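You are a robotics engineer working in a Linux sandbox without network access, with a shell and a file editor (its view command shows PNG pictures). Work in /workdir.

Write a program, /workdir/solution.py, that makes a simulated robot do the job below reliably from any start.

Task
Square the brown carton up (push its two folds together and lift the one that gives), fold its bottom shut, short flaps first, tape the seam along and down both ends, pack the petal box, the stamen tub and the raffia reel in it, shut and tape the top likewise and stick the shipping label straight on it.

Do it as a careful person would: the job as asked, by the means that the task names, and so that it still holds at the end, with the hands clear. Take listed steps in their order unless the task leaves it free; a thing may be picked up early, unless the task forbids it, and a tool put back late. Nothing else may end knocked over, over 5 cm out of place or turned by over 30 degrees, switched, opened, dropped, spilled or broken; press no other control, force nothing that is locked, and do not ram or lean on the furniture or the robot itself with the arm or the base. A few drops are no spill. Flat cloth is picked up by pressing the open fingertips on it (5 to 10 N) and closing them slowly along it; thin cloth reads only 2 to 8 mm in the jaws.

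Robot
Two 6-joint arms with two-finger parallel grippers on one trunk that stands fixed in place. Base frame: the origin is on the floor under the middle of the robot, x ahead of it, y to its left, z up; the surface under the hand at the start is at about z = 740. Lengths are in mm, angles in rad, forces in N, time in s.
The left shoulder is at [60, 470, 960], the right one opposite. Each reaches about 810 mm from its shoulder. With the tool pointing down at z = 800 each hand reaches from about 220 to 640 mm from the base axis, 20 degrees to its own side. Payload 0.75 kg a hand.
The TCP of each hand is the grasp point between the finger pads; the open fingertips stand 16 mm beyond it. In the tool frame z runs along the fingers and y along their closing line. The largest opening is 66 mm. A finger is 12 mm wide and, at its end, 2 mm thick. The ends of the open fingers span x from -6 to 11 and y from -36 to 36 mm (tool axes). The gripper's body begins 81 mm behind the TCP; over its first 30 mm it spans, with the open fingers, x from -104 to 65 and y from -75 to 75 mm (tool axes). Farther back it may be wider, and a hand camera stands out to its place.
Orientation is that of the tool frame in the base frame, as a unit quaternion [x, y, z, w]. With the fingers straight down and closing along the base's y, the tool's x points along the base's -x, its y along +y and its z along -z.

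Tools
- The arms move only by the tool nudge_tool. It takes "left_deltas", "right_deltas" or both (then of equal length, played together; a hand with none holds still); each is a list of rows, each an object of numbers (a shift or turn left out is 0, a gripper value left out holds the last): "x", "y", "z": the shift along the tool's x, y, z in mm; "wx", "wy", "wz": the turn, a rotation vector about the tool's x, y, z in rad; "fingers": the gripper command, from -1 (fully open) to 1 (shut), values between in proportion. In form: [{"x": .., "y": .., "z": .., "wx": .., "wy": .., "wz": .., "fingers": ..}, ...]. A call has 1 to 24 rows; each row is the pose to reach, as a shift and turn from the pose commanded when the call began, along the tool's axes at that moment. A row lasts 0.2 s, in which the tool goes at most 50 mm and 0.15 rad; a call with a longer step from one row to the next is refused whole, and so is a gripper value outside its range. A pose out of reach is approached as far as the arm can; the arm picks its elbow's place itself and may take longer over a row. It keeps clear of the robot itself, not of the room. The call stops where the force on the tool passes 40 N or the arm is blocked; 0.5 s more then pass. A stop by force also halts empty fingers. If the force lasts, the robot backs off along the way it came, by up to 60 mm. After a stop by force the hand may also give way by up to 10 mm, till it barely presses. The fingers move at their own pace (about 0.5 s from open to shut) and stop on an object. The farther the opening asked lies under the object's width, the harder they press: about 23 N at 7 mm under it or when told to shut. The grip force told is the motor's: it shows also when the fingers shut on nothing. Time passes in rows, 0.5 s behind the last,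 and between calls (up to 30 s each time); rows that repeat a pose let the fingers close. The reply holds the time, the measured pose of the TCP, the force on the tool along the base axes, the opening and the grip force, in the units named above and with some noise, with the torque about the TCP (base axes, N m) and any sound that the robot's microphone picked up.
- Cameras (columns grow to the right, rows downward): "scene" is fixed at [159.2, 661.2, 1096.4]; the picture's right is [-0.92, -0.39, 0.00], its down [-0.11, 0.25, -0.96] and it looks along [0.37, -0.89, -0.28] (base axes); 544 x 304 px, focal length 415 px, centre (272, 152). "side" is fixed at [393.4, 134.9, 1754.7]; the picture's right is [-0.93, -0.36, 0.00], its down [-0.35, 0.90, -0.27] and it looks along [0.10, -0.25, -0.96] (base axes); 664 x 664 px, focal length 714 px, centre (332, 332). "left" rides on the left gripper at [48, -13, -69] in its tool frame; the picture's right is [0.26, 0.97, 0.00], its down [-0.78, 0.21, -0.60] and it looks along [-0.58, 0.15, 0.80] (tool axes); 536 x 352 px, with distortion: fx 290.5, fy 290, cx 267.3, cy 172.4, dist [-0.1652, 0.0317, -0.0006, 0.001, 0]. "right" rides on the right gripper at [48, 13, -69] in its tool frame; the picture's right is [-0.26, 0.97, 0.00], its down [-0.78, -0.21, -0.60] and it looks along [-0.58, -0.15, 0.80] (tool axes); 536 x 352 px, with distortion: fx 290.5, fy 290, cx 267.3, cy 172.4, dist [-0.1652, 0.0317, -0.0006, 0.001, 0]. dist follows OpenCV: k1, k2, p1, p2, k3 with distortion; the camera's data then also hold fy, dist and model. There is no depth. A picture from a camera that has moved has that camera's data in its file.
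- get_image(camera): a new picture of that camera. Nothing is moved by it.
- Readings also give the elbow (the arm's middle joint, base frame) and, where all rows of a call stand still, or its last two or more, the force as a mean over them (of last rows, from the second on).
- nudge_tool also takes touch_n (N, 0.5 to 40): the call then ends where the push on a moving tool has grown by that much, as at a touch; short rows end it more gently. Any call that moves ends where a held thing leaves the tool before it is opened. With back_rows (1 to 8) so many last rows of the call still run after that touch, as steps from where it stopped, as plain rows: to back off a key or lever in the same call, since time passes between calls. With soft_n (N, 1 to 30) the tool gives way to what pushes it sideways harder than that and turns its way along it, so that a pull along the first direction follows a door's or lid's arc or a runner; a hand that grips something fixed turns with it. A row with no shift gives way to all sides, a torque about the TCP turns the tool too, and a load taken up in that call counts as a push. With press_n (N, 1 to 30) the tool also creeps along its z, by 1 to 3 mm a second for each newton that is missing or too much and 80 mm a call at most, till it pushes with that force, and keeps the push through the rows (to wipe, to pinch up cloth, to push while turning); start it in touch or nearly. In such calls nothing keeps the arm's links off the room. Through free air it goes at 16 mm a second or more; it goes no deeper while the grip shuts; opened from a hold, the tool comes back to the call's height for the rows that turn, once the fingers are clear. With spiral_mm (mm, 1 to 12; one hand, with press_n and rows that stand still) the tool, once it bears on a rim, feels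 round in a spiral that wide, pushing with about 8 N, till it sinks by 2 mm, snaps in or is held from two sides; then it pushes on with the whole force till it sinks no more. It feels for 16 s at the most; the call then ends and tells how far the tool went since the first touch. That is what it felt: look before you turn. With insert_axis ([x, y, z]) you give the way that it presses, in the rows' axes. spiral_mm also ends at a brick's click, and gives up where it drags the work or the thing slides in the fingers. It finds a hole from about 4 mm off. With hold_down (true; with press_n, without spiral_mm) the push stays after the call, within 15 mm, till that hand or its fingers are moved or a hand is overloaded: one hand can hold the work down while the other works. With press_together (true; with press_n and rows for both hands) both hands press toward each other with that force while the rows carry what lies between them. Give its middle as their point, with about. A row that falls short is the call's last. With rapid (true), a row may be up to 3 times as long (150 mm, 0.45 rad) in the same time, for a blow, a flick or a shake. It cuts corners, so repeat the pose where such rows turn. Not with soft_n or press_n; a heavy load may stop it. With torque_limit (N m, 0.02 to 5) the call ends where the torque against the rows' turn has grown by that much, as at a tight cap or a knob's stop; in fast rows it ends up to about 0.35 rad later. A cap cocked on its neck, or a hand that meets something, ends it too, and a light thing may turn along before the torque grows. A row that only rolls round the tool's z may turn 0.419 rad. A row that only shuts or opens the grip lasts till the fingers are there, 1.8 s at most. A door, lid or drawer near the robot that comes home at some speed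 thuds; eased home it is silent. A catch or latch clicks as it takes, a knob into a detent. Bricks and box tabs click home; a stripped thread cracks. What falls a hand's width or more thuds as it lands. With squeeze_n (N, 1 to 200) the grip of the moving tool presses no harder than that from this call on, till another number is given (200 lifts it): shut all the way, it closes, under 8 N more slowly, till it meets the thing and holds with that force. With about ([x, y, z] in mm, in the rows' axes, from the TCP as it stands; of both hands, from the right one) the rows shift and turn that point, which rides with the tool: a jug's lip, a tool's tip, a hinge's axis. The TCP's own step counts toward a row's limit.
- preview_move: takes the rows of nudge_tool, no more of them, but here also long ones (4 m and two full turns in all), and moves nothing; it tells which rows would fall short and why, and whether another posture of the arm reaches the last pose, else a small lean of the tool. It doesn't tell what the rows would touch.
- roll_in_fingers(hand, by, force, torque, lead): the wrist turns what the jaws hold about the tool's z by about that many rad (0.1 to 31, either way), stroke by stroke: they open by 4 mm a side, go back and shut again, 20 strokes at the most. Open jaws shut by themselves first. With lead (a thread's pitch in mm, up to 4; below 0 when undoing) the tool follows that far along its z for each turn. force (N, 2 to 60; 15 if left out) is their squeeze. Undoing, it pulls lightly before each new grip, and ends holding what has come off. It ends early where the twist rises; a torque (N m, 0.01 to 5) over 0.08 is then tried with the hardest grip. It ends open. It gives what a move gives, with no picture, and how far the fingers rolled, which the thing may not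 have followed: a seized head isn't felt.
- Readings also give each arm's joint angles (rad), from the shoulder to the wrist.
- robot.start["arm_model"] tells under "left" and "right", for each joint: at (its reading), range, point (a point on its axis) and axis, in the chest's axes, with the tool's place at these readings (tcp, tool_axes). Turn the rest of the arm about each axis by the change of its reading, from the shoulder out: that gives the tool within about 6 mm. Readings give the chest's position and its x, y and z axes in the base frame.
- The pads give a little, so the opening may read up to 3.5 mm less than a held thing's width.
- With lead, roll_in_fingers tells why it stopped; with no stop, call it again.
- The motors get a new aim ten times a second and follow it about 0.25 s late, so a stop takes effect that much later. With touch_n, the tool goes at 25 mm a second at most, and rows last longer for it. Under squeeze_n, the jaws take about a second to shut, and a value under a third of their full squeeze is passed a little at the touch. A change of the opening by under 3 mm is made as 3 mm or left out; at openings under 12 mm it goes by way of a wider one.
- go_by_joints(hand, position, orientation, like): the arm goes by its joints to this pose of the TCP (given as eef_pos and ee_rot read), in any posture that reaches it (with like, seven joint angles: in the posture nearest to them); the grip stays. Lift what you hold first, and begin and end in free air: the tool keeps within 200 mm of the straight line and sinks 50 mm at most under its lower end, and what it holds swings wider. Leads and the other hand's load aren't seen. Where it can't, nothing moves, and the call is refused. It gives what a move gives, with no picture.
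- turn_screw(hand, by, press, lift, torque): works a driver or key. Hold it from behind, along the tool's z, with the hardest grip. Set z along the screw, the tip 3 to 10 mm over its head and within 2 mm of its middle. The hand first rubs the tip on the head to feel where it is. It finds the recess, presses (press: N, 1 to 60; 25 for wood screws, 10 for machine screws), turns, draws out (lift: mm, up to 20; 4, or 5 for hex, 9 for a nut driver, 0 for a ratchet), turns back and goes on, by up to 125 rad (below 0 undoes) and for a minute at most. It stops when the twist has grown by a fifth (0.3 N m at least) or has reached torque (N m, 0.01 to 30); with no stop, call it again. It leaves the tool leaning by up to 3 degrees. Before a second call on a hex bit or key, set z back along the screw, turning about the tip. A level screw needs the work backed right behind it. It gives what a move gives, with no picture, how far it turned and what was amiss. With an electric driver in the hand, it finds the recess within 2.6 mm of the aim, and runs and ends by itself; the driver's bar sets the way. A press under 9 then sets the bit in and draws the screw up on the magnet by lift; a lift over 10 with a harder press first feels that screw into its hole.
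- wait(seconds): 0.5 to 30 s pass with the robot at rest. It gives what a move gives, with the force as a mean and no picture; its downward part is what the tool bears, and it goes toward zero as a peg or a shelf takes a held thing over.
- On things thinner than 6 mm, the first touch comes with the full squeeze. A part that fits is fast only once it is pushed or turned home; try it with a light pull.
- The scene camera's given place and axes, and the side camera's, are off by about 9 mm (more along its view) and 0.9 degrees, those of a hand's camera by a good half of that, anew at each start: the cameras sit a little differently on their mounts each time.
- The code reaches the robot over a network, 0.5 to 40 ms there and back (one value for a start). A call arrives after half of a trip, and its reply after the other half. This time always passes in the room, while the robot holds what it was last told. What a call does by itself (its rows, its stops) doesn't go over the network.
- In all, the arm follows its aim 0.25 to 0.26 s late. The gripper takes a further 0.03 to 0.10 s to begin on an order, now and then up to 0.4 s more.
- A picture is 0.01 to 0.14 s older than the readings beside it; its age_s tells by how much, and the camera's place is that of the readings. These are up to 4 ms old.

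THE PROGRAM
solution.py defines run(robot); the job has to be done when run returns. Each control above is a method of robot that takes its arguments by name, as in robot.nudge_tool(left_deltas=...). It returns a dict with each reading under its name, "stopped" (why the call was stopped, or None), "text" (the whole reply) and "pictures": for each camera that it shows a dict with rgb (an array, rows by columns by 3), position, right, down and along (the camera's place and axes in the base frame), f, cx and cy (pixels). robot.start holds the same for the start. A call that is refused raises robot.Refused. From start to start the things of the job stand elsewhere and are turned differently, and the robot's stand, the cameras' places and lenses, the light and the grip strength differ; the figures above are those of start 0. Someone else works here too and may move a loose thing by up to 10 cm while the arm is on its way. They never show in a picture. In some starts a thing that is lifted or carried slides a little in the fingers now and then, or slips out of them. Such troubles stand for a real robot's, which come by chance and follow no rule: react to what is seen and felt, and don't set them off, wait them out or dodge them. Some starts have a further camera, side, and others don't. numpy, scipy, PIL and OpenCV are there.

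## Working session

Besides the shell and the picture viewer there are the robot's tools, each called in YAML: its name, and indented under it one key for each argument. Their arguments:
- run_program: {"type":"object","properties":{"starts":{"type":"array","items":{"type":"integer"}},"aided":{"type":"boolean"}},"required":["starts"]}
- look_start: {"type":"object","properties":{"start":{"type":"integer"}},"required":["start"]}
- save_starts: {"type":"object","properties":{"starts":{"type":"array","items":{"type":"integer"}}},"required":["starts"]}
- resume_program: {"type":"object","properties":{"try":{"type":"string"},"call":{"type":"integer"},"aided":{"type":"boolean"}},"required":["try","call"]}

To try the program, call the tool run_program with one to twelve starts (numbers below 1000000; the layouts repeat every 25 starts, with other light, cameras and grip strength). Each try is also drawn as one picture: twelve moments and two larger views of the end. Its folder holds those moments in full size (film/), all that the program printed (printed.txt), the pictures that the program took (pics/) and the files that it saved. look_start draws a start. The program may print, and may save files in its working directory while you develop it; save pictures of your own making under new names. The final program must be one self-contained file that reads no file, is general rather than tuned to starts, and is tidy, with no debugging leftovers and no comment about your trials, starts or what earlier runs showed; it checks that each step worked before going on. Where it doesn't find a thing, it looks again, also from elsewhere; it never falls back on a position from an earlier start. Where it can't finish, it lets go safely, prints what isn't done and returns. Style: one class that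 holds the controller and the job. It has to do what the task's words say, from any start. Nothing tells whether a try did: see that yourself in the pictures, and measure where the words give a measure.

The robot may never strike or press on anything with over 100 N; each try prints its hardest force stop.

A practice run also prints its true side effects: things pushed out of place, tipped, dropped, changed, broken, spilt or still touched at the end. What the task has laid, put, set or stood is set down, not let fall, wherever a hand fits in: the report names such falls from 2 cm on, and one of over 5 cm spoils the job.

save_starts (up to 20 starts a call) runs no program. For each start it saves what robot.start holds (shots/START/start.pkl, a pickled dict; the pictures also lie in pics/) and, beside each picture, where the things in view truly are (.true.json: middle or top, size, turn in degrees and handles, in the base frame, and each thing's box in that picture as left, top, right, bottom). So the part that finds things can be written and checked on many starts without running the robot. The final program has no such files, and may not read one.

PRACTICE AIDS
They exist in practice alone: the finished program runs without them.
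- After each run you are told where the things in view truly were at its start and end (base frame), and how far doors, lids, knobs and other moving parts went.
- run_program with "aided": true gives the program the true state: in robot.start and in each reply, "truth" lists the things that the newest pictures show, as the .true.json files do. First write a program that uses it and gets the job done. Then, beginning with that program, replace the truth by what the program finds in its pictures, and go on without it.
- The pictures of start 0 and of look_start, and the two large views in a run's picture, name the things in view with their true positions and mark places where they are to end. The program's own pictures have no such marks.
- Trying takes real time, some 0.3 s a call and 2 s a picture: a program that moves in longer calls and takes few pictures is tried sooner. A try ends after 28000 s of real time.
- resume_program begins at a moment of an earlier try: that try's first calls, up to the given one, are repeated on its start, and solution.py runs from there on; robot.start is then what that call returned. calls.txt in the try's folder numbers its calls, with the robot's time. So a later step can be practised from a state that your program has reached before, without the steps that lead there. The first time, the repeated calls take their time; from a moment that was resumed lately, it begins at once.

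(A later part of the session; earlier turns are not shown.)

run_program:
  starts: [500,501,502,503,504,505,506,507,511,518,519,524]

```text
start 500: the program ran to its end; ended at 1451 s after 1175 calls; force stops 0; side effects: none; picture: runs/136_start500/film.png
truly, at the start (base frame, mm): brown carton middle [514.0, -193.0, 742.0], turned -102.0 degrees; petal box middle [454.0, 122.0, 760.0], turned -87.0 degrees; brown carton inside top [471.0, -183.0, 828.0], turned -102.0 degrees; stamen tub middle [497.0, 229.0, 769.0], turned -86.0 degrees; raffia reel middle [535.0, 112.0, 765.0], turned -92.0 degrees; shipping label middle [615.0, 104.0, 815.0], turned -88.0 degrees; brown carton left bottom flap middle [434.0, -139.0, 749.0], turned to 0.0 degrees (shut 90.0, open 0.0); brown carton front bottom flap middle [423.0, -173.0, 742.0], turned to 0.0 degrees (shut 90.0, open 0.0); brown carton back bottom flap middle [387.0, -339.0, 752.0], turned to 0.0 degrees (shut 90.0, open 0.0); brown carton left wall middle [522.0, -158.0, 749.0], turned to 2.0 degrees (shut 90.0, open 0.0); brown carton back wall middle [478.0, -359.0, 752.0], turned to 178.0 degrees (shut 90.0, open 0.0); brown carton left top flap middle [610.0, -177.0, 749.0], turned to 0.0 degrees (shut 90.0, open 0.0); brown carton front top flap middle [606.0, -212.0, 742.0], turned to 0.0 degrees (shut 90.0, open 0.0); brown carton back top flap middle [570.0, -379.0, 752.0], turned to 0.0 degrees (shut 90.0, open 0.0)
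truly, at the end (base frame, mm): brown carton middle [489.0, -49.0, 792.0], turned -20.0 degrees; petal box middle [480.0, -140.0, 766.0], turned 160.0 degrees; brown carton inside top [460.0, -131.0, 748.0], turned -20.0 degrees; stamen tub middle [398.0, -71.0, 776.0], turned 54.0 degrees; raffia reel middle [375.0, -135.0, 773.0], turned 91.0 degrees; shipping label middle [458.0, -87.0, 845.0], turned -110.0 degrees
truly, parts that move: brown carton left bottom flap turns from 90 (shut) to 0 (open) degrees: 0 at the start, 0 to 98.2 on the way, 89.7 at the end; brown carton front bottom flap turns from 90 (shut) to 0 (open) degrees: 0 at the start, -3.5 to 90.3 on the way, 90 at the end; brown carton back bottom flap turns from 90 (shut) to 0 (open) degrees: 0 at the start, -8.7 to 90.3 on the way, 90 at the end; brown carton left wall turns from 90 (shut) to 0 (open) degrees: 2 at the start, 2 to 135 on the way, 91.2 at the end; brown carton back wall turns from 90 (shut) to 0 (open) degrees: 178 at the start, 45 to 178 on the way, 88.8 at the end; brown carton left top flap turns from 90 (shut) to 0 (open) degrees: 0 at the start, 0 to 99.5 on the way, 90 at the end; brown carton front top flap turns from 90 (shut) to 0 (open) degrees: 0 at the start, -4.1 to 90.3 on the way, 90.3 at the end; brown carton back top flap turns from 90 (shut) to 0 (open) degrees: 0 at the start, -4.1 to 90.3 on the way, 90.1 at the end

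start 501: the program ran to its end; ended at 1333 s after 1074 calls; force stops 0; side effects: none; picture: runs/136_start501/film.png
truly, at the start (base frame, mm): brown carton middle [392.0, -128.0, 742.0], turned -73.0 degrees; petal box middle [318.0, 168.0, 760.0], turned 165.0 degrees; brown carton inside top [349.0, -141.0, 828.0], turned -73.0 degrees; stamen tub middle [459.0, 186.0, 769.0], turned -103.0 degrees; raffia reel middle [439.0, 83.0, 765.0], turned -80.0 degrees; shipping label middle [582.0, 106.0, 815.0], turned -65.0 degrees; brown carton left bottom flap middle [295.0, -121.0, 749.0], turned to 0.0 degrees (shut 90.0, open 0.0); brown carton left wall middle [381.0, -94.0, 749.0], turned to 2.0 degrees (shut 90.0, open 0.0); brown carton front bottom flap middle [302.0, -155.0, 742.0], turned to 0.0 degrees (shut 90.0, open 0.0); brown carton left top flap middle [467.0, -68.0, 749.0], turned to 0.0 degrees (shut 90.0, open 0.0); brown carton front top flap middle [481.0, -100.0, 742.0], turned to 0.0 degrees (shut 90.0, open 0.0); brown carton back bottom flap middle [352.0, -318.0, 752.0], turned to 0.0 degrees (shut 90.0, open 0.0); brown carton back wall middle [442.0, -290.0, 752.0], turned to 178.0 degrees (shut 90.0, open 0.0); label feeder middle [605.0, 117.0, 777.0], turned -65.0 degrees; brown carton back top flap middle [531.0, -263.0, 752.0], turned to 0.0 degrees (shut 90.0, open 0.0)
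truly, at the end (base frame, mm): brown carton middle [449.0, -53.0, 792.0], turned -20.0 degrees; petal box middle [441.0, -143.0, 767.0], turned -21.0 degrees; brown carton inside top [420.0, -134.0, 748.0], turned -20.0 degrees; stamen tub middle [362.0, -76.0, 776.0], turned 22.0 degrees; raffia reel middle [336.0, -143.0, 773.0], turned 76.0 degrees; shipping label middle [420.0, -88.0, 845.0], turned -109.0 degrees
truly, parts that move: brown carton left bottom flap turns from 90 (shut) to 0 (open) degrees: 0 at the start, 0 to 98.9 on the way, 89.7 at the end; brown carton left wall turns from 90 (shut) to 0 (open) degrees: 2 at the start, 2 to 135 on the way, 89.2 at the end; brown carton front bottom flap turns from 90 (shut) to 0 (open) degrees: 0 at the start, -1.7 to 90.3 on the way, 90 at the end; brown carton left top flap turns from 90 (shut) to 0 (open) degrees: 0 at the start, 0 to 98.3 on the way, 90 at the end; brown carton front top flap turns from 90 (shut) to 0 (open) degrees: 0 at the start, -3.9 to 90.3 on the way, 90.3 at the end; brown carton back bottom flap turns from 90 (shut) to 0 (open) degrees: 0 at the start, -12.6 to 90.3 on the way, 90 at the end; brown carton back wall turns from 90 (shut) to 0 (open) degrees: 178 at the start, 45 to 178 on the way, 90.8 at the end; brown carton back top flap turns from 90 (shut) to 0 (open) degrees: 0 at the start, -3.1 to 90.3 on the way, 90.1 at the end

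start 502: the program ran to its end; ended at 1503 s after 1218 calls; force stops 0; side effects: none; picture: runs/136_start502/film.png
truly, at the start (base frame, mm): brown carton middle [435.0, -215.0, 742.0], turned -90.0 degrees; petal box middle [303.0, 22.0, 760.0], turned 111.0 degrees; brown carton inside top [390.0, -215.0, 828.0], turned -90.0 degrees; stamen tub middle [425.0, 115.0, 769.0], turned -90.0 degrees; raffia reel middle [425.0, 15.0, 765.0], turned -90.0 degrees; shipping label middle [549.0, 55.0, 815.0], turned -90.0 degrees; label feeder middle [575.0, 55.0, 777.0], turned -90.0 degrees; brown carton left bottom flap middle [345.0, -180.0, 749.0], turned to 0.0 degrees (shut 90.0, open 0.0); brown carton front bottom flap middle [341.0, -215.0, 742.0], turned to 0.0 degrees (shut 90.0, open 0.0); brown carton left wall middle [435.0, -180.0, 749.0], turned to 2.0 degrees (shut 90.0, open 0.0); brown carton left top flap middle [525.0, -180.0, 749.0], turned to 0.0 degrees (shut 90.0, open 0.0); brown carton back bottom flap middle [341.0, -385.0, 752.0], turned to 0.0 degrees (shut 90.0, open 0.0); brown carton front top flap middle [529.0, -215.0, 742.0], turned to 0.0 degrees (shut 90.0, open 0.0); brown carton back wall middle [435.0, -385.0, 752.0], turned to 178.0 degrees (shut 90.0, open 0.0); brown carton right bottom flap middle [345.0, -420.0, 745.0], turned to -0.0 degrees (shut 90.0, open 0.0); brown carton right wall middle [435.0, -420.0, 745.0], turned to 2.0 degrees (shut 90.0, open 0.0)
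truly, at the end (base frame, mm): brown carton middle [446.0, -44.0, 792.0], turned -20.0 degrees; petal box middle [437.0, -140.0, 767.0], turned -26.0 degrees; brown carton inside top [416.0, -126.0, 748.0], turned -20.0 degrees; stamen tub middle [359.0, -68.0, 776.0], turned -18.0 degrees; raffia reel middle [340.0, -131.0, 773.0], turned 117.0 degrees; shipping label middle [414.0, -80.0, 846.0], turned -109.0 degrees; red tape gun middle [460.0, -620.0, 769.0], turned 0.0 degrees
truly, parts that move: brown carton left bottom flap turns from 90 (shut) to 0 (open) degrees: 0 at the start, 0 to 99.8 on the way, 89.7 at the end; brown carton front bottom flap turns from 90 (shut) to 0 (open) degrees: 0 at the start, -2.9 to 90.3 on the way, 90 at the end; brown carton left wall turns from 90 (shut) to 0 (open) degrees: 2 at the start, 2 to 135 on the way, 90.4 at the end; brown carton left top flap turns from 90 (shut) to 0 (open) degrees: 0 at the start, -0.2 to 99.6 on the way, 90 at the end; brown carton back bottom flap turns from 90 (shut) to 0 (open) degrees: 0 at the start, -7.5 to 90.3 on the way, 90 at the end; brown carton front top flap turns from 90 (shut) to 0 (open) degrees: 0 at the start, -3.9 to 90.3 on the way, 90.3 at the end; brown carton back wall turns from 90 (shut) to 0 (open) degrees: 178 at the start, 45 to 178 on the way, 89.6 at the end; brown carton right bottom flap turns from 90 (shut) to 0 (open) degrees: -0 at the start, -0 to 108 on the way, 89.7 at the end

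start 503: the program ran to its end; ended at 1409 s after 1159 calls; force stops 0; side effects: none; picture: runs/136_start503/film.png
truly, at the start (base frame, mm): petal box middle [419.0, 85.0, 760.0], turned -38.0 degrees; brown carton inside top [490.0, -165.0, 828.0], turned -90.0 degrees; stamen tub middle [525.0, 165.0, 769.0], turned -90.0 degrees; raffia reel middle [525.0, 65.0, 765.0], turned -90.0 degrees; shipping label middle [649.0, 105.0, 815.0], turned -90.0 degrees; brown carton left bottom flap middle [445.0, -130.0, 749.0], turned to 0.0 degrees (shut 90.0, open 0.0); brown carton front bottom flap middle [441.0, -165.0, 742.0], turned to 0.0 degrees (shut 90.0, open 0.0); brown carton back bottom flap middle [441.0, -335.0, 752.0], turned to 0.0 degrees (shut 90.0, open 0.0); brown carton left wall middle [535.0, -130.0, 749.0], turned to 2.0 degrees (shut 90.0, open 0.0); brown carton right bottom flap middle [445.0, -370.0, 745.0], turned to -0.0 degrees (shut 90.0, open 0.0); label feeder middle [675.0, 105.0, 777.0], turned -90.0 degrees; brown carton back wall middle [535.0, -335.0, 752.0], turned to 178.0 degrees (shut 90.0, open 0.0)
truly, at the end (base frame, mm): brown carton middle [493.0, -49.0, 792.0], turned -21.0 degrees; petal box middle [482.0, -140.0, 766.0], turned -21.0 degrees; brown carton inside top [462.0, -130.0, 748.0], turned -21.0 degrees; stamen tub middle [408.0, -74.0, 776.0], turned 11.0 degrees; raffia reel middle [377.0, -134.0, 773.0], turned -143.0 degrees; shipping label middle [458.0, -85.0, 845.0], turned -111.0 degrees; red tape gun middle [557.0, -575.0, 769.0], turned 1.0 degrees
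truly, parts that move: brown carton left bottom flap turns from 90 (shut) to 0 (open) degrees: 0 at the start, 0 to 102.1 on the way, 89.7 at the end; brown carton front bottom flap turns from 90 (shut) to 0 (open) degrees: 0 at the start, -4 to 90.3 on the way, 90 at the end; brown carton back bottom flap turns from 90 (shut) to 0 (open) degrees: 0 at the start, -7.6 to 90.3 on the way, 90 at the end; brown carton left wall turns from 90 (shut) to 0 (open) degrees: 2 at the start, 2 to 135 on the way, 91.1 at the end; brown carton right bottom flap turns from 90 (shut) to 0 (open) degrees: -0 at the start, -0 to 105.7 on the way, 89.7 at the end; brown carton back wall turns from 90 (shut) to 0 (open) degrees: 178 at the start, 45 to 178 on the way, 88.9 at the end; brown carton right wall turns from 90 (shut) to 0 (open) degrees: 2 at the start, 2 to 135 on the way, 91.1 at the end; brown carton front top flap turns from 90 (shut) to 0 (open) degrees: 0 at the start, -3.4 to 90.3 on the way, 90.3 at the end

start 504: the program ran to its end; ended at 1340 s after 1062 calls; force stops 0; side effects: none; picture: runs/136_start504/film.png
truly, at the start (base frame, mm): brown carton middle [481.0, -191.0, 742.0], turned -87.0 degrees; petal box middle [329.0, 209.0, 760.0], turned -116.0 degrees; brown carton inside top [436.0, -193.0, 828.0], turned -87.0 degrees; stamen tub middle [428.0, 209.0, 769.0], turned -80.0 degrees; raffia reel middle [428.0, 103.0, 765.0], turned -81.0 degrees; shipping label middle [535.0, 132.0, 815.0], turned -56.0 degrees; label feeder middle [557.0, 146.0, 777.0], turned -56.0 degrees; brown carton left bottom flap middle [389.0, -160.0, 749.0], turned to 0.0 degrees (shut 90.0, open 0.0); brown carton front bottom flap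 middle [387.0, -195.0, 742.0], turned to 0.0 degrees (shut 90.0, open 0.0); brown carton left wall middle [479.0, -156.0, 749.0], turned to 2.0 degrees (shut 90.0, open 0.0); brown carton back bottom flap middle [395.0, -365.0, 752.0], turned to 0.0 degrees (shut 90.0, open 0.0); brown carton back wall middle [489.0, -360.0, 752.0], turned to 178.0 degrees (shut 90.0, open 0.0); brown carton right bottom flap middle [401.0, -400.0, 745.0], turned to -0.0 degrees (shut 90.0, open 0.0); brown carton left top flap middle [569.0, -151.0, 749.0], turned to 0.0 degrees (shut 90.0, open 0.0); brown carton front top flap middle [575.0, -186.0, 742.0], turned to 0.0 degrees (shut 90.0, open 0.0); brown carton back top flap middle [583.0, -356.0, 752.0], turned to 0.0 degrees (shut 90.0, open 0.0)
truly, at the end (base frame, mm): brown carton middle [456.0, -49.0, 792.0], turned -21.0 degrees; petal box middle [449.0, -141.0, 767.0], turned 158.0 degrees; brown carton inside top [425.0, -130.0, 748.0], turned -21.0 degrees; stamen tub middle [371.0, -77.0, 776.0], turned 42.0 degrees; raffia reel middle [351.0, -136.0, 773.0], turned 12.0 degrees; shipping label middle [421.0, -81.0, 845.0], turned -110.0 degrees; red tape gun middle [465.0, -571.0, 769.0], turned -23.0 degrees
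truly, parts that move: brown carton left bottom flap turns from 90 (shut) to 0 (open) degrees: 0 at the start, 0 to 100.5 on the way, 89.7 at the end; brown carton front bottom flap turns from 90 (shut) to 0 (open) degrees: 0 at the start, -3.1 to 90.3 on the way, 90 at the end; brown carton left wall turns from 90 (shut) to 0 (open) degrees: 2 at the start, 2 to 135 on the way, 89.8 at the end; brown carton back bottom flap turns from 90 (shut) to 0 (open) degrees: 0 at the start, -7.5 to 90.3 on the way, 90 at the end; brown carton back wall turns from 90 (shut) to 0 (open) degrees: 178 at the start, 45 to 178 on the way, 90.2 at the end; brown carton right bottom flap turns from 90 (shut) to 0 (open) degrees: -0 at the start, -0 to 105.4 on the way, 89.7 at the end; brown carton left top flap turns from 90 (shut) to 0 (open) degrees: 0 at the start, 0 to 99.3 on the way, 90 at the end; brown carton front top flap turns from 90 (shut) to 0 (open) degrees: 0 at the start, -3.9 to 90.3 on the way, 90.3 at the end

start 505: the program ran to its end; ended at 1569 s after 1285 calls; force stops 1, the hardest at 40 N; side effects: none; picture: runs/136_start505/film.png
truly, at the start (base frame, mm): brown carton middle [434.0, -282.0, 742.0], turned -63.0 degrees; petal box middle [373.0, 84.0, 760.0], turned -75.0 degrees; brown carton inside top [395.0, -302.0, 828.0], turned -63.0 degrees; stamen tub middle [506.0, 104.0, 769.0], turned -87.0 degrees; raffia reel middle [495.0, 6.0, 765.0], turned -96.0 degrees; shipping label middle [590.0, 54.0, 815.0], turned -89.0 degrees; brown carton left bottom flap middle [338.0, -291.0, 749.0], turned to 0.0 degrees (shut 90.0, open 0.0); brown carton left wall middle [419.0, -250.0, 749.0], turned to 2.0 degrees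 (shut 90.0, open 0.0); brown carton front bottom flap middle [351.0, -324.0, 742.0], turned to 0.0 degrees (shut 90.0, open 0.0); brown carton left top flap middle [499.0, -210.0, 749.0], turned to 0.0 degrees (shut 90.0, open 0.0); brown carton front top flap middle [518.0, -239.0, 742.0], turned to 0.0 degrees (shut 90.0, open 0.0); brown carton back bottom flap middle [427.0, -476.0, 752.0], turned to 0.0 degrees (shut 90.0, open 0.0); brown carton back wall middle [511.0, -433.0, 752.0], turned to 178.0 degrees (shut 90.0, open 0.0)
truly, at the end (base frame, mm): brown carton middle [449.0, -55.0, 792.0], turned -19.0 degrees; petal box middle [445.0, -145.0, 766.0], turned 160.0 degrees; brown carton inside top [421.0, -137.0, 748.0], turned -19.0 degrees; stamen tub middle [368.0, -79.0, 776.0], turned 3.0 degrees; raffia reel middle [340.0, -144.0, 773.0], turned 75.0 degrees; shipping label middle [419.0, -91.0, 845.0], turned -109.0 degrees; red tape gun middle [509.0, -621.0, 769.0], turned -13.0 degrees
truly, parts that move: brown carton left bottom flap turns from 90 (shut) to 0 (open) degrees: 0 at the start, 0 to 95.8 on the way, 89.7 at the end; brown carton left wall turns from 90 (shut) to 0 (open) degrees: 2 at the start, 2 to 135 on the way, 89.1 at the end; brown carton front bottom flap turns from 90 (shut) to 0 (open) degrees: 0 at the start, -4.7 to 90.3 on the way, 90 at the end; brown carton left top flap turns from 90 (shut) to 0 (open) degrees: 0 at the start, -0.6 to 96.7 on the way, 90 at the end; brown carton front top flap turns from 90 (shut) to 0 (open) degrees: 0 at the start, -3.7 to 90.3 on the way, 90.3 at the end; brown carton back bottom flap turns from 90 (shut) to 0 (open) degrees: 0 at the start, -22 to 90.3 on the way, 90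 at the end; brown carton back wall turns from 90 (shut) to 0 (open) degrees: 178 at the start, 45 to 178 on the way, 90.9 at the end; brown carton back top flap turns from 90 (shut) to 0 (open) degrees: 0 at the start, -3.8 to 90.3 on the way, 90.1 at the end
Trying again because an arm was stopped on its way.

start 506: the program ran to its end; ended at 1476 s after 1222 calls; force stops 0; side effects: none; picture: runs/136_start506/film.png
truly, at the start (base frame, mm): brown carton middle [499.0, -199.0, 742.0], turned -75.0 degrees; petal box middle [378.0, 9.0, 760.0], turned -88.0 degrees; brown carton inside top [456.0, -211.0, 828.0], turned -75.0 degrees; stamen tub middle [474.0, 130.0, 769.0], turned -70.0 degrees; raffia reel middle [483.0, 28.0, 765.0], turned -87.0 degrees; shipping label middle [562.0, 56.0, 815.0], turned -89.0 degrees; brown carton left bottom flap middle [403.0, -189.0, 749.0], turned to 0.0 degrees (shut 90.0, open 0.0); brown carton front bottom flap middle [408.0, -224.0, 742.0], turned to 0.0 degrees (shut 90.0, open 0.0); brown carton left wall middle [490.0, -165.0, 749.0], turned to 2.0 degrees (shut 90.0, open 0.0); brown carton back bottom flap middle [452.0, -388.0, 752.0], turned to 0.0 degrees (shut 90.0, open 0.0); label feeder middle [588.0, 56.0, 777.0], turned -89.0 degrees; brown carton right bottom flap middle [465.0, -421.0, 745.0], turned to -0.0 degrees (shut 90.0, open 0.0); brown carton back wall middle [543.0, -363.0, 752.0], turned to 178.0 degrees (shut 90.0, open 0.0); brown carton left top flap middle [576.0, -142.0, 749.0], turned to 0.0 degrees (shut 90.0, open 0.0); brown carton front top flap middle [589.0, -175.0, 742.0], turned to 0.0 degrees (shut 90.0, open 0.0); brown carton back top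 flap middle [634.0, -339.0, 752.0], turned to 0.0 degrees (shut 90.0, open 0.0)
truly, at the end (base frame, mm): brown carton middle [446.0, -51.0, 792.0], turned -18.0 degrees; petal box middle [443.0, -140.0, 766.0], turned 163.0 degrees; brown carton inside top [419.0, -134.0, 748.0], turned -18.0 degrees; stamen tub middle [366.0, -77.0, 776.0], turned 34.0 degrees; raffia reel middle [342.0, -143.0, 773.0], turned 83.0 degrees; shipping label middle [417.0, -86.0, 845.0], turned -109.0 degrees; red tape gun middle [484.0, -578.0, 769.0], turned -4.0 degrees
truly, parts that move: brown carton left bottom flap turns from 90 (shut) to 0 (open) degrees: 0 at the start, 0 to 100.9 on the way, 89.7 at the end; brown carton front bottom flap turns from 90 (shut) to 0 (open) degrees: 0 at the start, -2.8 to 90.3 on the way, 90 at the end; brown carton left wall turns from 90 (shut) to 0 (open) degrees: 2 at the start, 2 to 135 on the way, 88.9 at the end; brown carton back bottom flap turns from 90 (shut) to 0 (open) degrees: 0 at the start, -12.3 to 90.3 on the way, 90 at the end; brown carton right bottom flap turns from 90 (shut) to 0 (open) degrees: -0 at the start, -0 to 102.4 on the way, 89.7 at the end; brown carton back wall turns from 90 (shut) to 0 (open) degrees: 178 at the start, 45 to 178 on the way, 91.1 at the end; brown carton left top flap turns from 90 (shut) to 0 (open) degrees: 0 at the start, 0 to 98.2 on the way, 90 at the end; brown carton front top flap turns from 90 (shut) to 0 (open) degrees: 0 at the start, -4.2 to 90.3 on the way, 90.3 at the end

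start 507: the program ran to its end; ended at 1486 s after 1229 calls; force stops 0; side effects: none; picture: runs/136_start507/film.png
truly, at the start (base frame, mm): brown carton middle [458.0, -187.0, 742.0], turned -89.0 degrees; petal box middle [320.0, 163.0, 760.0], turned -93.0 degrees; brown carton inside top [413.0, -187.0, 828.0], turned -89.0 degrees; stamen tub middle [453.0, 169.0, 769.0], turned -104.0 degrees; raffia reel middle [391.0, 57.0, 765.0], turned -75.0 degrees; shipping label middle [567.0, 79.0, 815.0], turned -70.0 degrees; brown carton left bottom flap middle [368.0, -153.0, 749.0], turned to 0.0 degrees (shut 90.0, open 0.0); brown carton front bottom flap middle [364.0, -188.0, 742.0], turned to 0.0 degrees (shut 90.0, open 0.0); brown carton left wall middle [458.0, -152.0, 749.0], turned to 2.0 degrees (shut 90.0, open 0.0); brown carton back bottom flap middle [366.0, -358.0, 752.0], turned to 0.0 degrees (shut 90.0, open 0.0); label feeder middle [592.0, 88.0, 777.0], turned -70.0 degrees; brown carton left top flap middle [548.0, -151.0, 749.0], turned to 0.0 degrees (shut 90.0, open 0.0); brown carton back wall middle [460.0, -357.0, 752.0], turned to 178.0 degrees (shut 90.0, open 0.0); brown carton front top flap middle [552.0, -186.0, 742.0], turned to 0.0 degrees (shut 90.0, open 0.0); brown carton right bottom flap middle [370.0, -393.0, 745.0], turned to -0.0 degrees (shut 90.0, open 0.0); brown carton right wall middle [460.0, -392.0, 745.0], turned to 2.0 degrees (shut 90.0, open 0.0)
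truly, at the end (base frame, mm): brown carton middle [451.0, -57.0, 792.0], turned -21.0 degrees; petal box middle [443.0, -147.0, 766.0], turned 159.0 degrees; brown carton inside top [419.0, -138.0, 748.0], turned -21.0 degrees; stamen tub middle [362.0, -82.0, 776.0], turned 18.0 degrees; raffia reel middle [342.0, -148.0, 773.0], turned 176.0 degrees; shipping label middle [422.0, -91.0, 845.0], turned -112.0 degrees; red tape gun middle [466.0, -549.0, 769.0], turned -8.0 degrees
truly, parts that move: brown carton left bottom flap turns from 90 (shut) to 0 (open) degrees: 0 at the start, 0 to 101.9 on the way, 89.7 at the end; brown carton front bottom flap turns from 90 (shut) to 0 (open) degrees: 0 at the start, -1.9 to 90.3 on the way, 90 at the end; brown carton left wall turns from 90 (shut) to 0 (open) degrees: 2 at the start, 2 to 135 on the way, 89.2 at the end; brown carton back bottom flap turns from 90 (shut) to 0 (open) degrees: 0 at the start, -7.7 to 90.3 on the way, 90 at the end; brown carton left top flap turns from 90 (shut) to 0 (open) degrees: 0 at the start, 0 to 97.7 on the way, 90 at the end; brown carton back wall turns from 90 (shut) to 0 (open) degrees: 178 at the start, 45 to 178 on the way, 90.8 at the end; brown carton front top flap turns from 90 (shut) to 0 (open) degrees: 0 at the start, -3.9 to 90.3 on the way, 90.3 at the end; brown carton right bottom flap turns from 90 (shut) to 0 (open) degrees: -0 at the start, -0 to 104.6 on the way, 89.7 at the end

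start 511: the program ran to its end; ended at 1443 s after 1172 calls; force stops 0; side effects: none; picture: runs/136_start511/film.png
truly, at the start (base frame, mm): brown carton middle [516.0, -50.0, 742.0], turned -86.0 degrees; petal box middle [415.0, 263.0, 760.0], turned 158.0 degrees; brown carton inside top [472.0, -53.0, 828.0], turned -86.0 degrees; stamen tub middle [525.0, 265.0, 769.0], turned -90.0 degrees; raffia reel middle [496.0, 138.0, 765.0], turned -93.0 degrees; shipping label middle [622.0, 204.0, 815.0], turned -103.0 degrees; brown carton front bottom flap middle [423.0, -56.0, 742.0], turned to 0.0 degrees (shut 90.0, open 0.0); brown carton back bottom flap middle [434.0, -226.0, 752.0], turned to 0.0 degrees (shut 90.0, open 0.0); brown carton left bottom flap middle [424.0, -21.0, 749.0], turned to 0.0 degrees (shut 90.0, open 0.0); brown carton back wall middle [528.0, -219.0, 752.0], turned to 178.0 degrees (shut 90.0, open 0.0); brown carton left wall middle [514.0, -15.0, 749.0], turned to 2.0 degrees (shut 90.0, open 0.0); label feeder middle [647.0, 198.0, 777.0], turned -103.0 degrees; brown carton left top flap middle [604.0, -9.0, 749.0], turned to 0.0 degrees (shut 90.0, open 0.0); brown carton front top flap middle [610.0, -43.0, 742.0], turned to 0.0 degrees (shut 90.0, open 0.0); brown carton back top flap middle [622.0, -213.0, 752.0], turned to 0.0 degrees (shut 90.0, open 0.0)
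truly, at the end (base frame, mm): brown carton middle [488.0, -57.0, 792.0], turned -20.0 degrees; petal box middle [482.0, -149.0, 767.0], turned 158.0 degrees; stamen tub middle [401.0, -76.0, 776.0], turned 23.0 degrees; raffia reel middle [378.0, -144.0, 773.0], turned 109.0 degrees; shipping label middle [459.0, -90.0, 845.0], turned -110.0 degrees
truly, parts that move: brown carton front bottom flap turns from 90 (shut) to 0 (open) degrees: 0 at the start, -2.9 to 90.3 on the way, 90 at the end; brown carton back bottom flap turns from 90 (shut) to 0 (open) degrees: 0 at the start, -8.4 to 90.3 on the way, 90 at the end; brown carton left bottom flap turns from 90 (shut) to 0 (open) degrees: 0 at the start, 0 to 100.7 on the way, 89.7 at the end; brown carton back wall turns from 90 (shut) to 0 (open) degrees: 178 at the start, 45 to 178 on the way, 90.4 at the end; brown carton left wall turns from 90 (shut) to 0 (open) degrees: 2 at the start, 2 to 135 on the way, 89.6 at the end; brown carton left top flap turns from 90 (shut) to 0 (open) degrees: 0 at the start, 0 to 98.2 on the way, 90 at the end; brown carton front top flap turns from 90 (shut) to 0 (open) degrees: 0 at the start, -4 to 90.3 on the way, 90.3 at the end; brown carton back top flap turns from 90 (shut) to 0 (open) degrees: 0 at the start, -4.3 to 90.3 on the way, 90.1 at the end

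start 518: the program ran to its end; ended at 1472 s after 1219 calls; force stops 0; side effects: none; picture: runs/136_start518/film.png
truly, at the start (base frame, mm): brown carton middle [388.0, -218.0, 742.0], turned -90.0 degrees; petal box middle [321.0, 102.0, 760.0], turned -147.0 degrees; brown carton inside top [344.0, -218.0, 828.0], turned -90.0 degrees; stamen tub middle [401.0, 213.0, 769.0], turned -102.0 degrees; raffia reel middle [427.0, 90.0, 765.0], turned -92.0 degrees; shipping label middle [502.0, 118.0, 815.0], turned -88.0 degrees; brown carton left wall middle [388.0, -183.0, 749.0], turned to 2.0 degrees (shut 90.0, open 0.0); brown carton left bottom flap middle [298.0, -182.0, 749.0], turned to 0.0 degrees (shut 90.0, open 0.0); brown carton front bottom flap middle [294.0, -217.0, 742.0], turned to 0.0 degrees (shut 90.0, open 0.0); brown carton left top flap middle [478.0, -184.0, 749.0], turned to 0.0 degrees (shut 90.0, open 0.0); brown carton front top flap middle [482.0, -219.0, 742.0], turned to 0.0 degrees (shut 90.0, open 0.0); label feeder middle [528.0, 119.0, 777.0], turned -88.0 degrees; brown carton back wall middle [387.0, -388.0, 752.0], turned to 178.0 degrees (shut 90.0, open 0.0); brown carton back bottom flap middle [293.0, -387.0, 752.0], turned to 0.0 degrees (shut 90.0, open 0.0); brown carton back top flap middle [481.0, -389.0, 752.0], turned to 0.0 degrees (shut 90.0, open 0.0); carton leaflet middle [751.0, -230.0, 873.0], turned -90.0 degrees
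truly, at the end (base frame, mm): brown carton middle [451.0, -52.0, 792.0], turned -21.0 degrees; petal box middle [440.0, -144.0, 767.0], turned -22.0 degrees; brown carton inside top [420.0, -133.0, 748.0], turned -21.0 degrees; stamen tub middle [365.0, -73.0, 776.0], turned 20.0 degrees; raffia reel middle [338.0, -134.0, 773.0], turned 90.0 degrees; shipping label middle [425.0, -87.0, 845.0], turned -111.0 degrees; red tape gun middle [496.0, -574.0, 769.0], turned -15.0 degrees
truly, parts that move: brown carton left wall turns from 90 (shut) to 0 (open) degrees: 2 at the start, 2 to 135 on the way, 90.1 at the end; brown carton left bottom flap turns from 90 (shut) to 0 (open) degrees: 0 at the start, 0 to 101.8 on the way, 89.7 at the end; brown carton front bottom flap turns from 90 (shut) to 0 (open) degrees: 0 at the start, -3.1 to 90.3 on the way, 90 at the end; brown carton left top flap turns from 90 (shut) to 0 (open) degrees: 0 at the start, 0 to 97.9 on the way, 90 at the end; brown carton front top flap turns from 90 (shut) to 0 (open) degrees: 0 at the start, -4.2 to 90.3 on the way, 90.3 at the end; brown carton back wall turns from 90 (shut) to 0 (open) degrees: 178 at the start, 45 to 178 on the way, 89.9 at the end; brown carton back bottom flap turns from 90 (shut) to 0 (open) degrees: 0 at the start, -8.4 to 90.3 on the way, 90 at the end; brown carton back top flap turns from 90 (shut) to 0 (open) degrees: 0 at the start, -3.7 to 90.3 on the way, 90.1 at the end

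start 519: the program ran to its end; ended at 1527 s after 1217 calls; force stops 0; side effects: none; picture: runs/136_start519/film.png
truly, at the start (base frame, mm): brown carton middle [385.0, -165.0, 742.0], turned -90.0 degrees; petal box middle [304.0, 60.0, 760.0], turned 82.0 degrees; brown carton inside top [340.0, -165.0, 828.0], turned -90.0 degrees; stamen tub middle [375.0, 165.0, 769.0], turned -90.0 degrees; raffia reel middle [375.0, 65.0, 765.0], turned -90.0 degrees; shipping label middle [499.0, 105.0, 815.0], turned -90.0 degrees; label feeder middle [525.0, 105.0, 777.0], turned -90.0 degrees; brown carton left bottom flap middle [295.0, -130.0, 749.0], turned to 0.0 degrees (shut 90.0, open 0.0); brown carton front bottom flap middle [291.0, -165.0, 742.0], turned to 0.0 degrees (shut 90.0, open 0.0); brown carton left wall middle [385.0, -130.0, 749.0], turned to 2.0 degrees (shut 90.0, open 0.0); brown carton back bottom flap middle [291.0, -335.0, 752.0], turned to 0.0 degrees (shut 90.0, open 0.0); brown carton back wall middle [385.0, -335.0, 752.0], turned to 178.0 degrees (shut 90.0, open 0.0); brown carton left top flap middle [475.0, -130.0, 749.0], turned to 0.0 degrees (shut 90.0, open 0.0); brown carton front top flap middle [479.0, -165.0, 742.0], turned to 0.0 degrees (shut 90.0, open 0.0); brown carton back top flap middle [479.0, -335.0, 752.0], turned to 0.0 degrees (shut 90.0, open 0.0)
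truly, at the end (base frame, mm): brown carton middle [447.0, -55.0, 792.0], turned -20.0 degrees; petal box middle [437.0, -147.0, 767.0], turned 160.0 degrees; brown carton inside top [417.0, -136.0, 748.0], turned -20.0 degrees; stamen tub middle [362.0, -74.0, 776.0], turned 58.0 degrees; raffia reel middle [333.0, -146.0, 773.0], turned 121.0 degrees; shipping label middle [427.0, -88.0, 845.0], turned -110.0 degrees; red tape gun middle [402.0, -573.0, 769.0], turned 1.0 degrees
truly, parts that move: brown carton left bottom flap turns from 90 (shut) to 0 (open) degrees: 0 at the start, 0 to 98.7 on the way, 89.7 at the end; brown carton front bottom flap turns from 90 (shut) to 0 (open) degrees: 0 at the start, -2.6 to 90.3 on the way, 90 at the end; brown carton left wall turns from 90 (shut) to 0 (open) degrees: 2 at the start, 2 to 135 on the way, 89.2 at the end; brown carton back bottom flap turns from 90 (shut) to 0 (open) degrees: 0 at the start, -8.7 to 90.3 on the way, 90 at the end; brown carton back wall turns from 90 (shut) to 0 (open) degrees: 178 at the start, 45 to 178 on the way, 90.8 at the end; brown carton left top flap turns from 90 (shut) to 0 (open) degrees: 0 at the start, 0 to 97.3 on the way, 90 at the end; brown carton front top flap turns from 90 (shut) to 0 (open) degrees: 0 at the start, -3.8 to 90.3 on the way, 90.3 at the end; brown carton back top flap turns from 90 (shut) to 0 (open) degrees: 0 at the start, -3.2 to 90.3 on the way, 90.1 at the end
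Trying again because the robot refused a move (it found no way there; nothing moved).

start 524: the program ran to its end; ended at 1416 s after 1153 calls; force stops 0; side effects: none; picture: runs/136_start524/film.png
truly, at the start (base frame, mm): brown carton middle [435.0, -108.0, 742.0], turned -82.0 degrees; petal box middle [359.0, 204.0, 760.0], turned -75.0 degrees; brown carton inside top [391.0, -114.0, 828.0], turned -82.0 degrees; stamen tub middle [497.0, 254.0, 769.0], turned -88.0 degrees; raffia reel middle [448.0, 132.0, 765.0], turned -106.0 degrees; shipping label middle [586.0, 195.0, 815.0], turned -96.0 degrees; brown carton left bottom flap middle [342.0, -85.0, 749.0], turned to 0.0 degrees (shut 90.0, open 0.0); brown carton front bottom flap middle [342.0, -120.0, 742.0], turned to 0.0 degrees (shut 90.0, open 0.0); label feeder middle [612.0, 192.0, 777.0], turned -96.0 degrees; brown carton left wall middle [431.0, -73.0, 749.0], turned to 2.0 degrees (shut 90.0, open 0.0); brown carton back bottom flap middle [365.0, -288.0, 752.0], turned to 0.0 degrees (shut 90.0, open 0.0); brown carton back wall middle [458.0, -276.0, 752.0], turned to 178.0 degrees (shut 90.0, open 0.0); brown carton left top flap middle [520.0, -61.0, 749.0], turned to 0.0 degrees (shut 90.0, open 0.0); brown carton front top flap middle [528.0, -95.0, 742.0], turned to 0.0 degrees (shut 90.0, open 0.0); brown carton back top flap middle [551.0, -264.0, 752.0], turned to 0.0 degrees (shut 90.0, open 0.0)
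truly, at the end (base frame, mm): brown carton middle [453.0, -59.0, 792.0], turned -21.0 degrees; petal box middle [443.0, -152.0, 766.0], turned -21.0 degrees; brown carton inside top [422.0, -140.0, 748.0], turned -21.0 degrees; stamen tub middle [369.0, -83.0, 776.0], turned 3.0 degrees; raffia reel middle [342.0, -147.0, 773.0], turned 133.0 degrees; shipping label middle [422.0, -91.0, 845.0], turned -110.0 degrees; red tape gun middle [485.0, -496.0, 769.0], turned 4.0 degrees
truly, parts that move: brown carton left bottom flap turns from 90 (shut) to 0 (open) degrees: 0 at the start, 0 to 102.9 on the way, 89.7 at the end; brown carton front bottom flap turns from 90 (shut) to 0 (open) degrees: 0 at the start, -4.9 to 90.3 on the way, 90 at the end; brown carton left wall turns from 90 (shut) to 0 (open) degrees: 2 at the start, 2 to 135 on the way, 89.7 at the end; brown carton back bottom flap turns from 90 (shut) to 0 (open) degrees: 0 at the start, -8.6 to 90.3 on the way, 90 at the end; brown carton back wall turns from 90 (shut) to 0 (open) degrees: 178 at the start, 45 to 178 on the way, 90.3 at the end; brown carton left top flap turns from 90 (shut) to 0 (open) degrees: 0 at the start, 0 to 97.2 on the way, 90 at the end; brown carton front top flap turns from 90 (shut) to 0 (open) degrees: 0 at the start, -3.9 to 90.3 on the way, 90.3 at the end; brown carton back top flap turns from 90 (shut) to 0 (open) degrees: 0 at the start, -4.4 to 90.3 on the way, 90.1 at the end
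```

```bash
cd /workdir; cat tmp/ends.py; python3 tmp/ends.py 136; for d in runs/136_start*; do echo $d $(cat $d/printed.txt | tr '\n' '|'); done
```

```text
import sys,glob,re,cv2,numpy as np
sys.path.insert(0,'/workdir/tmp'); from mont import mont
run=sys.argv[1]; A=[];B=[];L=[]
for d in sorted(glob.glob(f'/workdir/runs/{run}_start*')):
    calls=[l.split() for l in open(d+'/calls.txt')]
    P=sorted((int(re.findall(r'/(\d+)_',f)[-1]),f) for f in glob.glob(d+'/pics/*_*.png') if re.search(r'/\d+_(left|right)\.png',f))
    P=list(zip([int(c[0]) for c in calls if c[3]=='get_image'],[f for n,f in P if n>0]))
    w=[(n,f,'left' in f.split('/')[-1],calls[n-2][3]=='wait',float(calls[n-1][1])) for n,f in P]
    k=next(i for i in range(len(w)-6) if w[i][4]>550 and all(x[2] and x[3] for x in w[i:i+6]))
    def cut(f): 
        im=cv2.imread(f); return (255*(im/255.)**0.8).astype(np.uint8)[0:300,60:476]
    A.append(cut(w[k-4][1])); B.append(cut(w[-2][1])); L.append(d[-3:])
cv2.imwrite('/workdir/tmp/a.png',mont(A,4,0.8,L)); cv2.imwrite('/workdir/tmp/b.png',mont(B,4,0.8,L))
runs/136_start500
runs/136_start501
runs/136_start502
runs/136_start503
runs/136_start504
runs/136_start505 Trying again because an arm was stopped on its way.|
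runs/136_start506
runs/136_start507
runs/136_start511
runs/136_start518
runs/136_start519 Trying again because the robot refused a move (it found no way there; nothing moved).|
runs/136_start524
```

View /workdir/tmp/a.png

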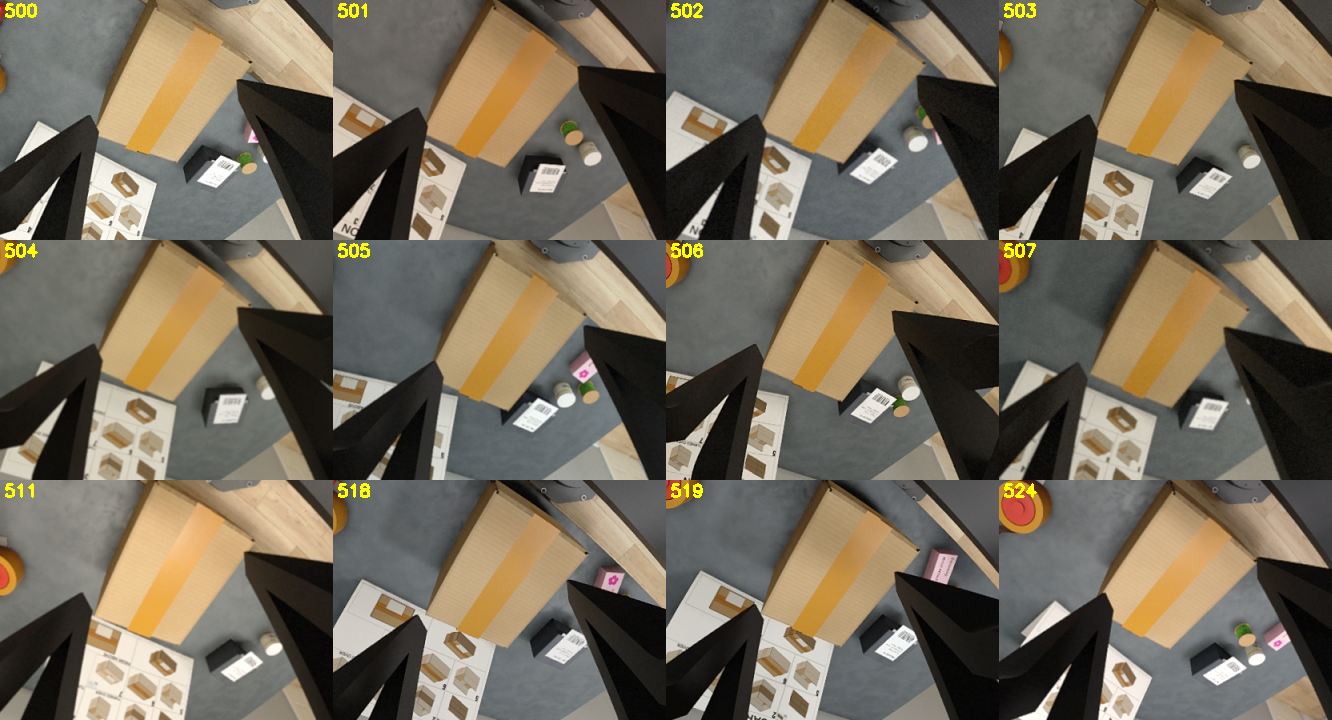

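View /workdir/tmp/b.png

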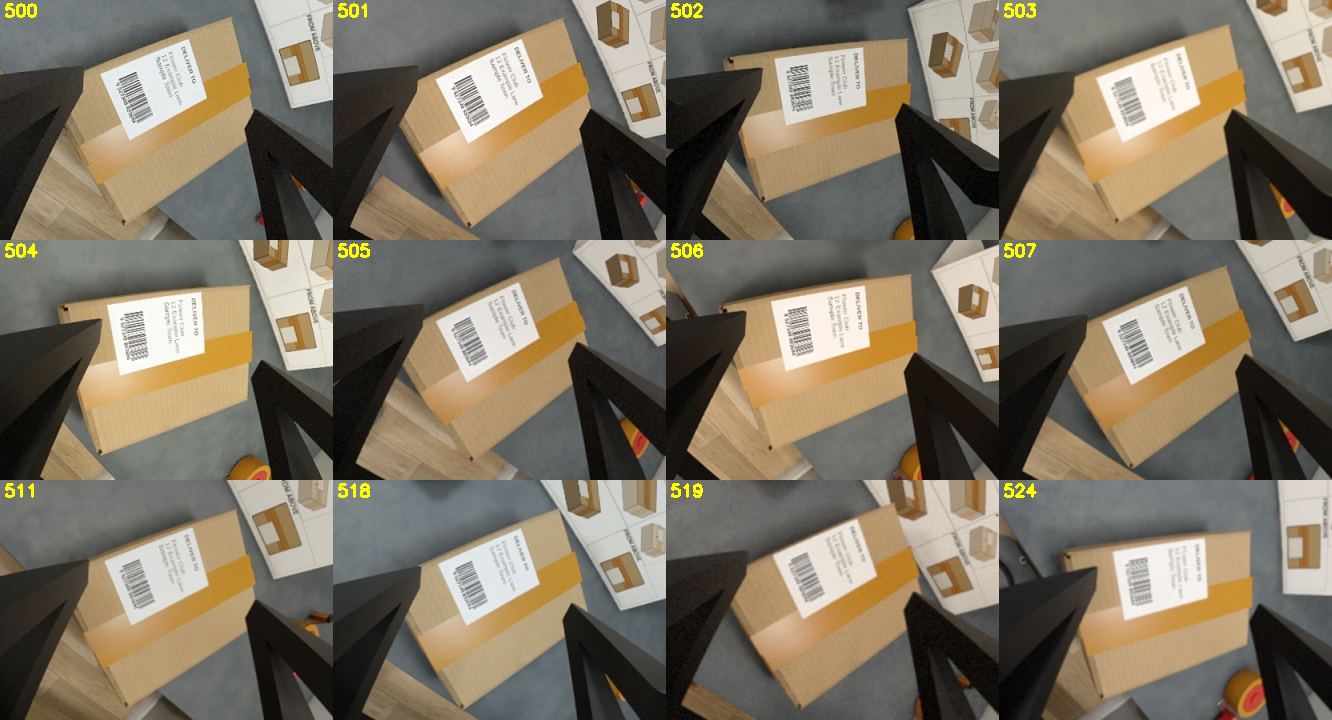

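```bash
cd /workdir; cmp solution.py runs/136_start500/solution.py && cmp solution.py runs/134_start408/solution.py && echo "solution.py is the program of runs 134 and 136"; cat runs/134_start*/printed.txt runs/136_start*/printed.txt | sort | uniq -c; grep -l . runs/134_start*/printed.txt runs/136_start*/printed.txt | wc -l
```

```text
solution.py is the program of runs 134 and 136
      1 Trying again because a long flap does not go down.
      3 Trying again because a short flap does not go down.
      6 Trying again because an arm was stopped on its way.
      2 Trying again because the robot refused a move (it found no way there; nothing moved).
9
```

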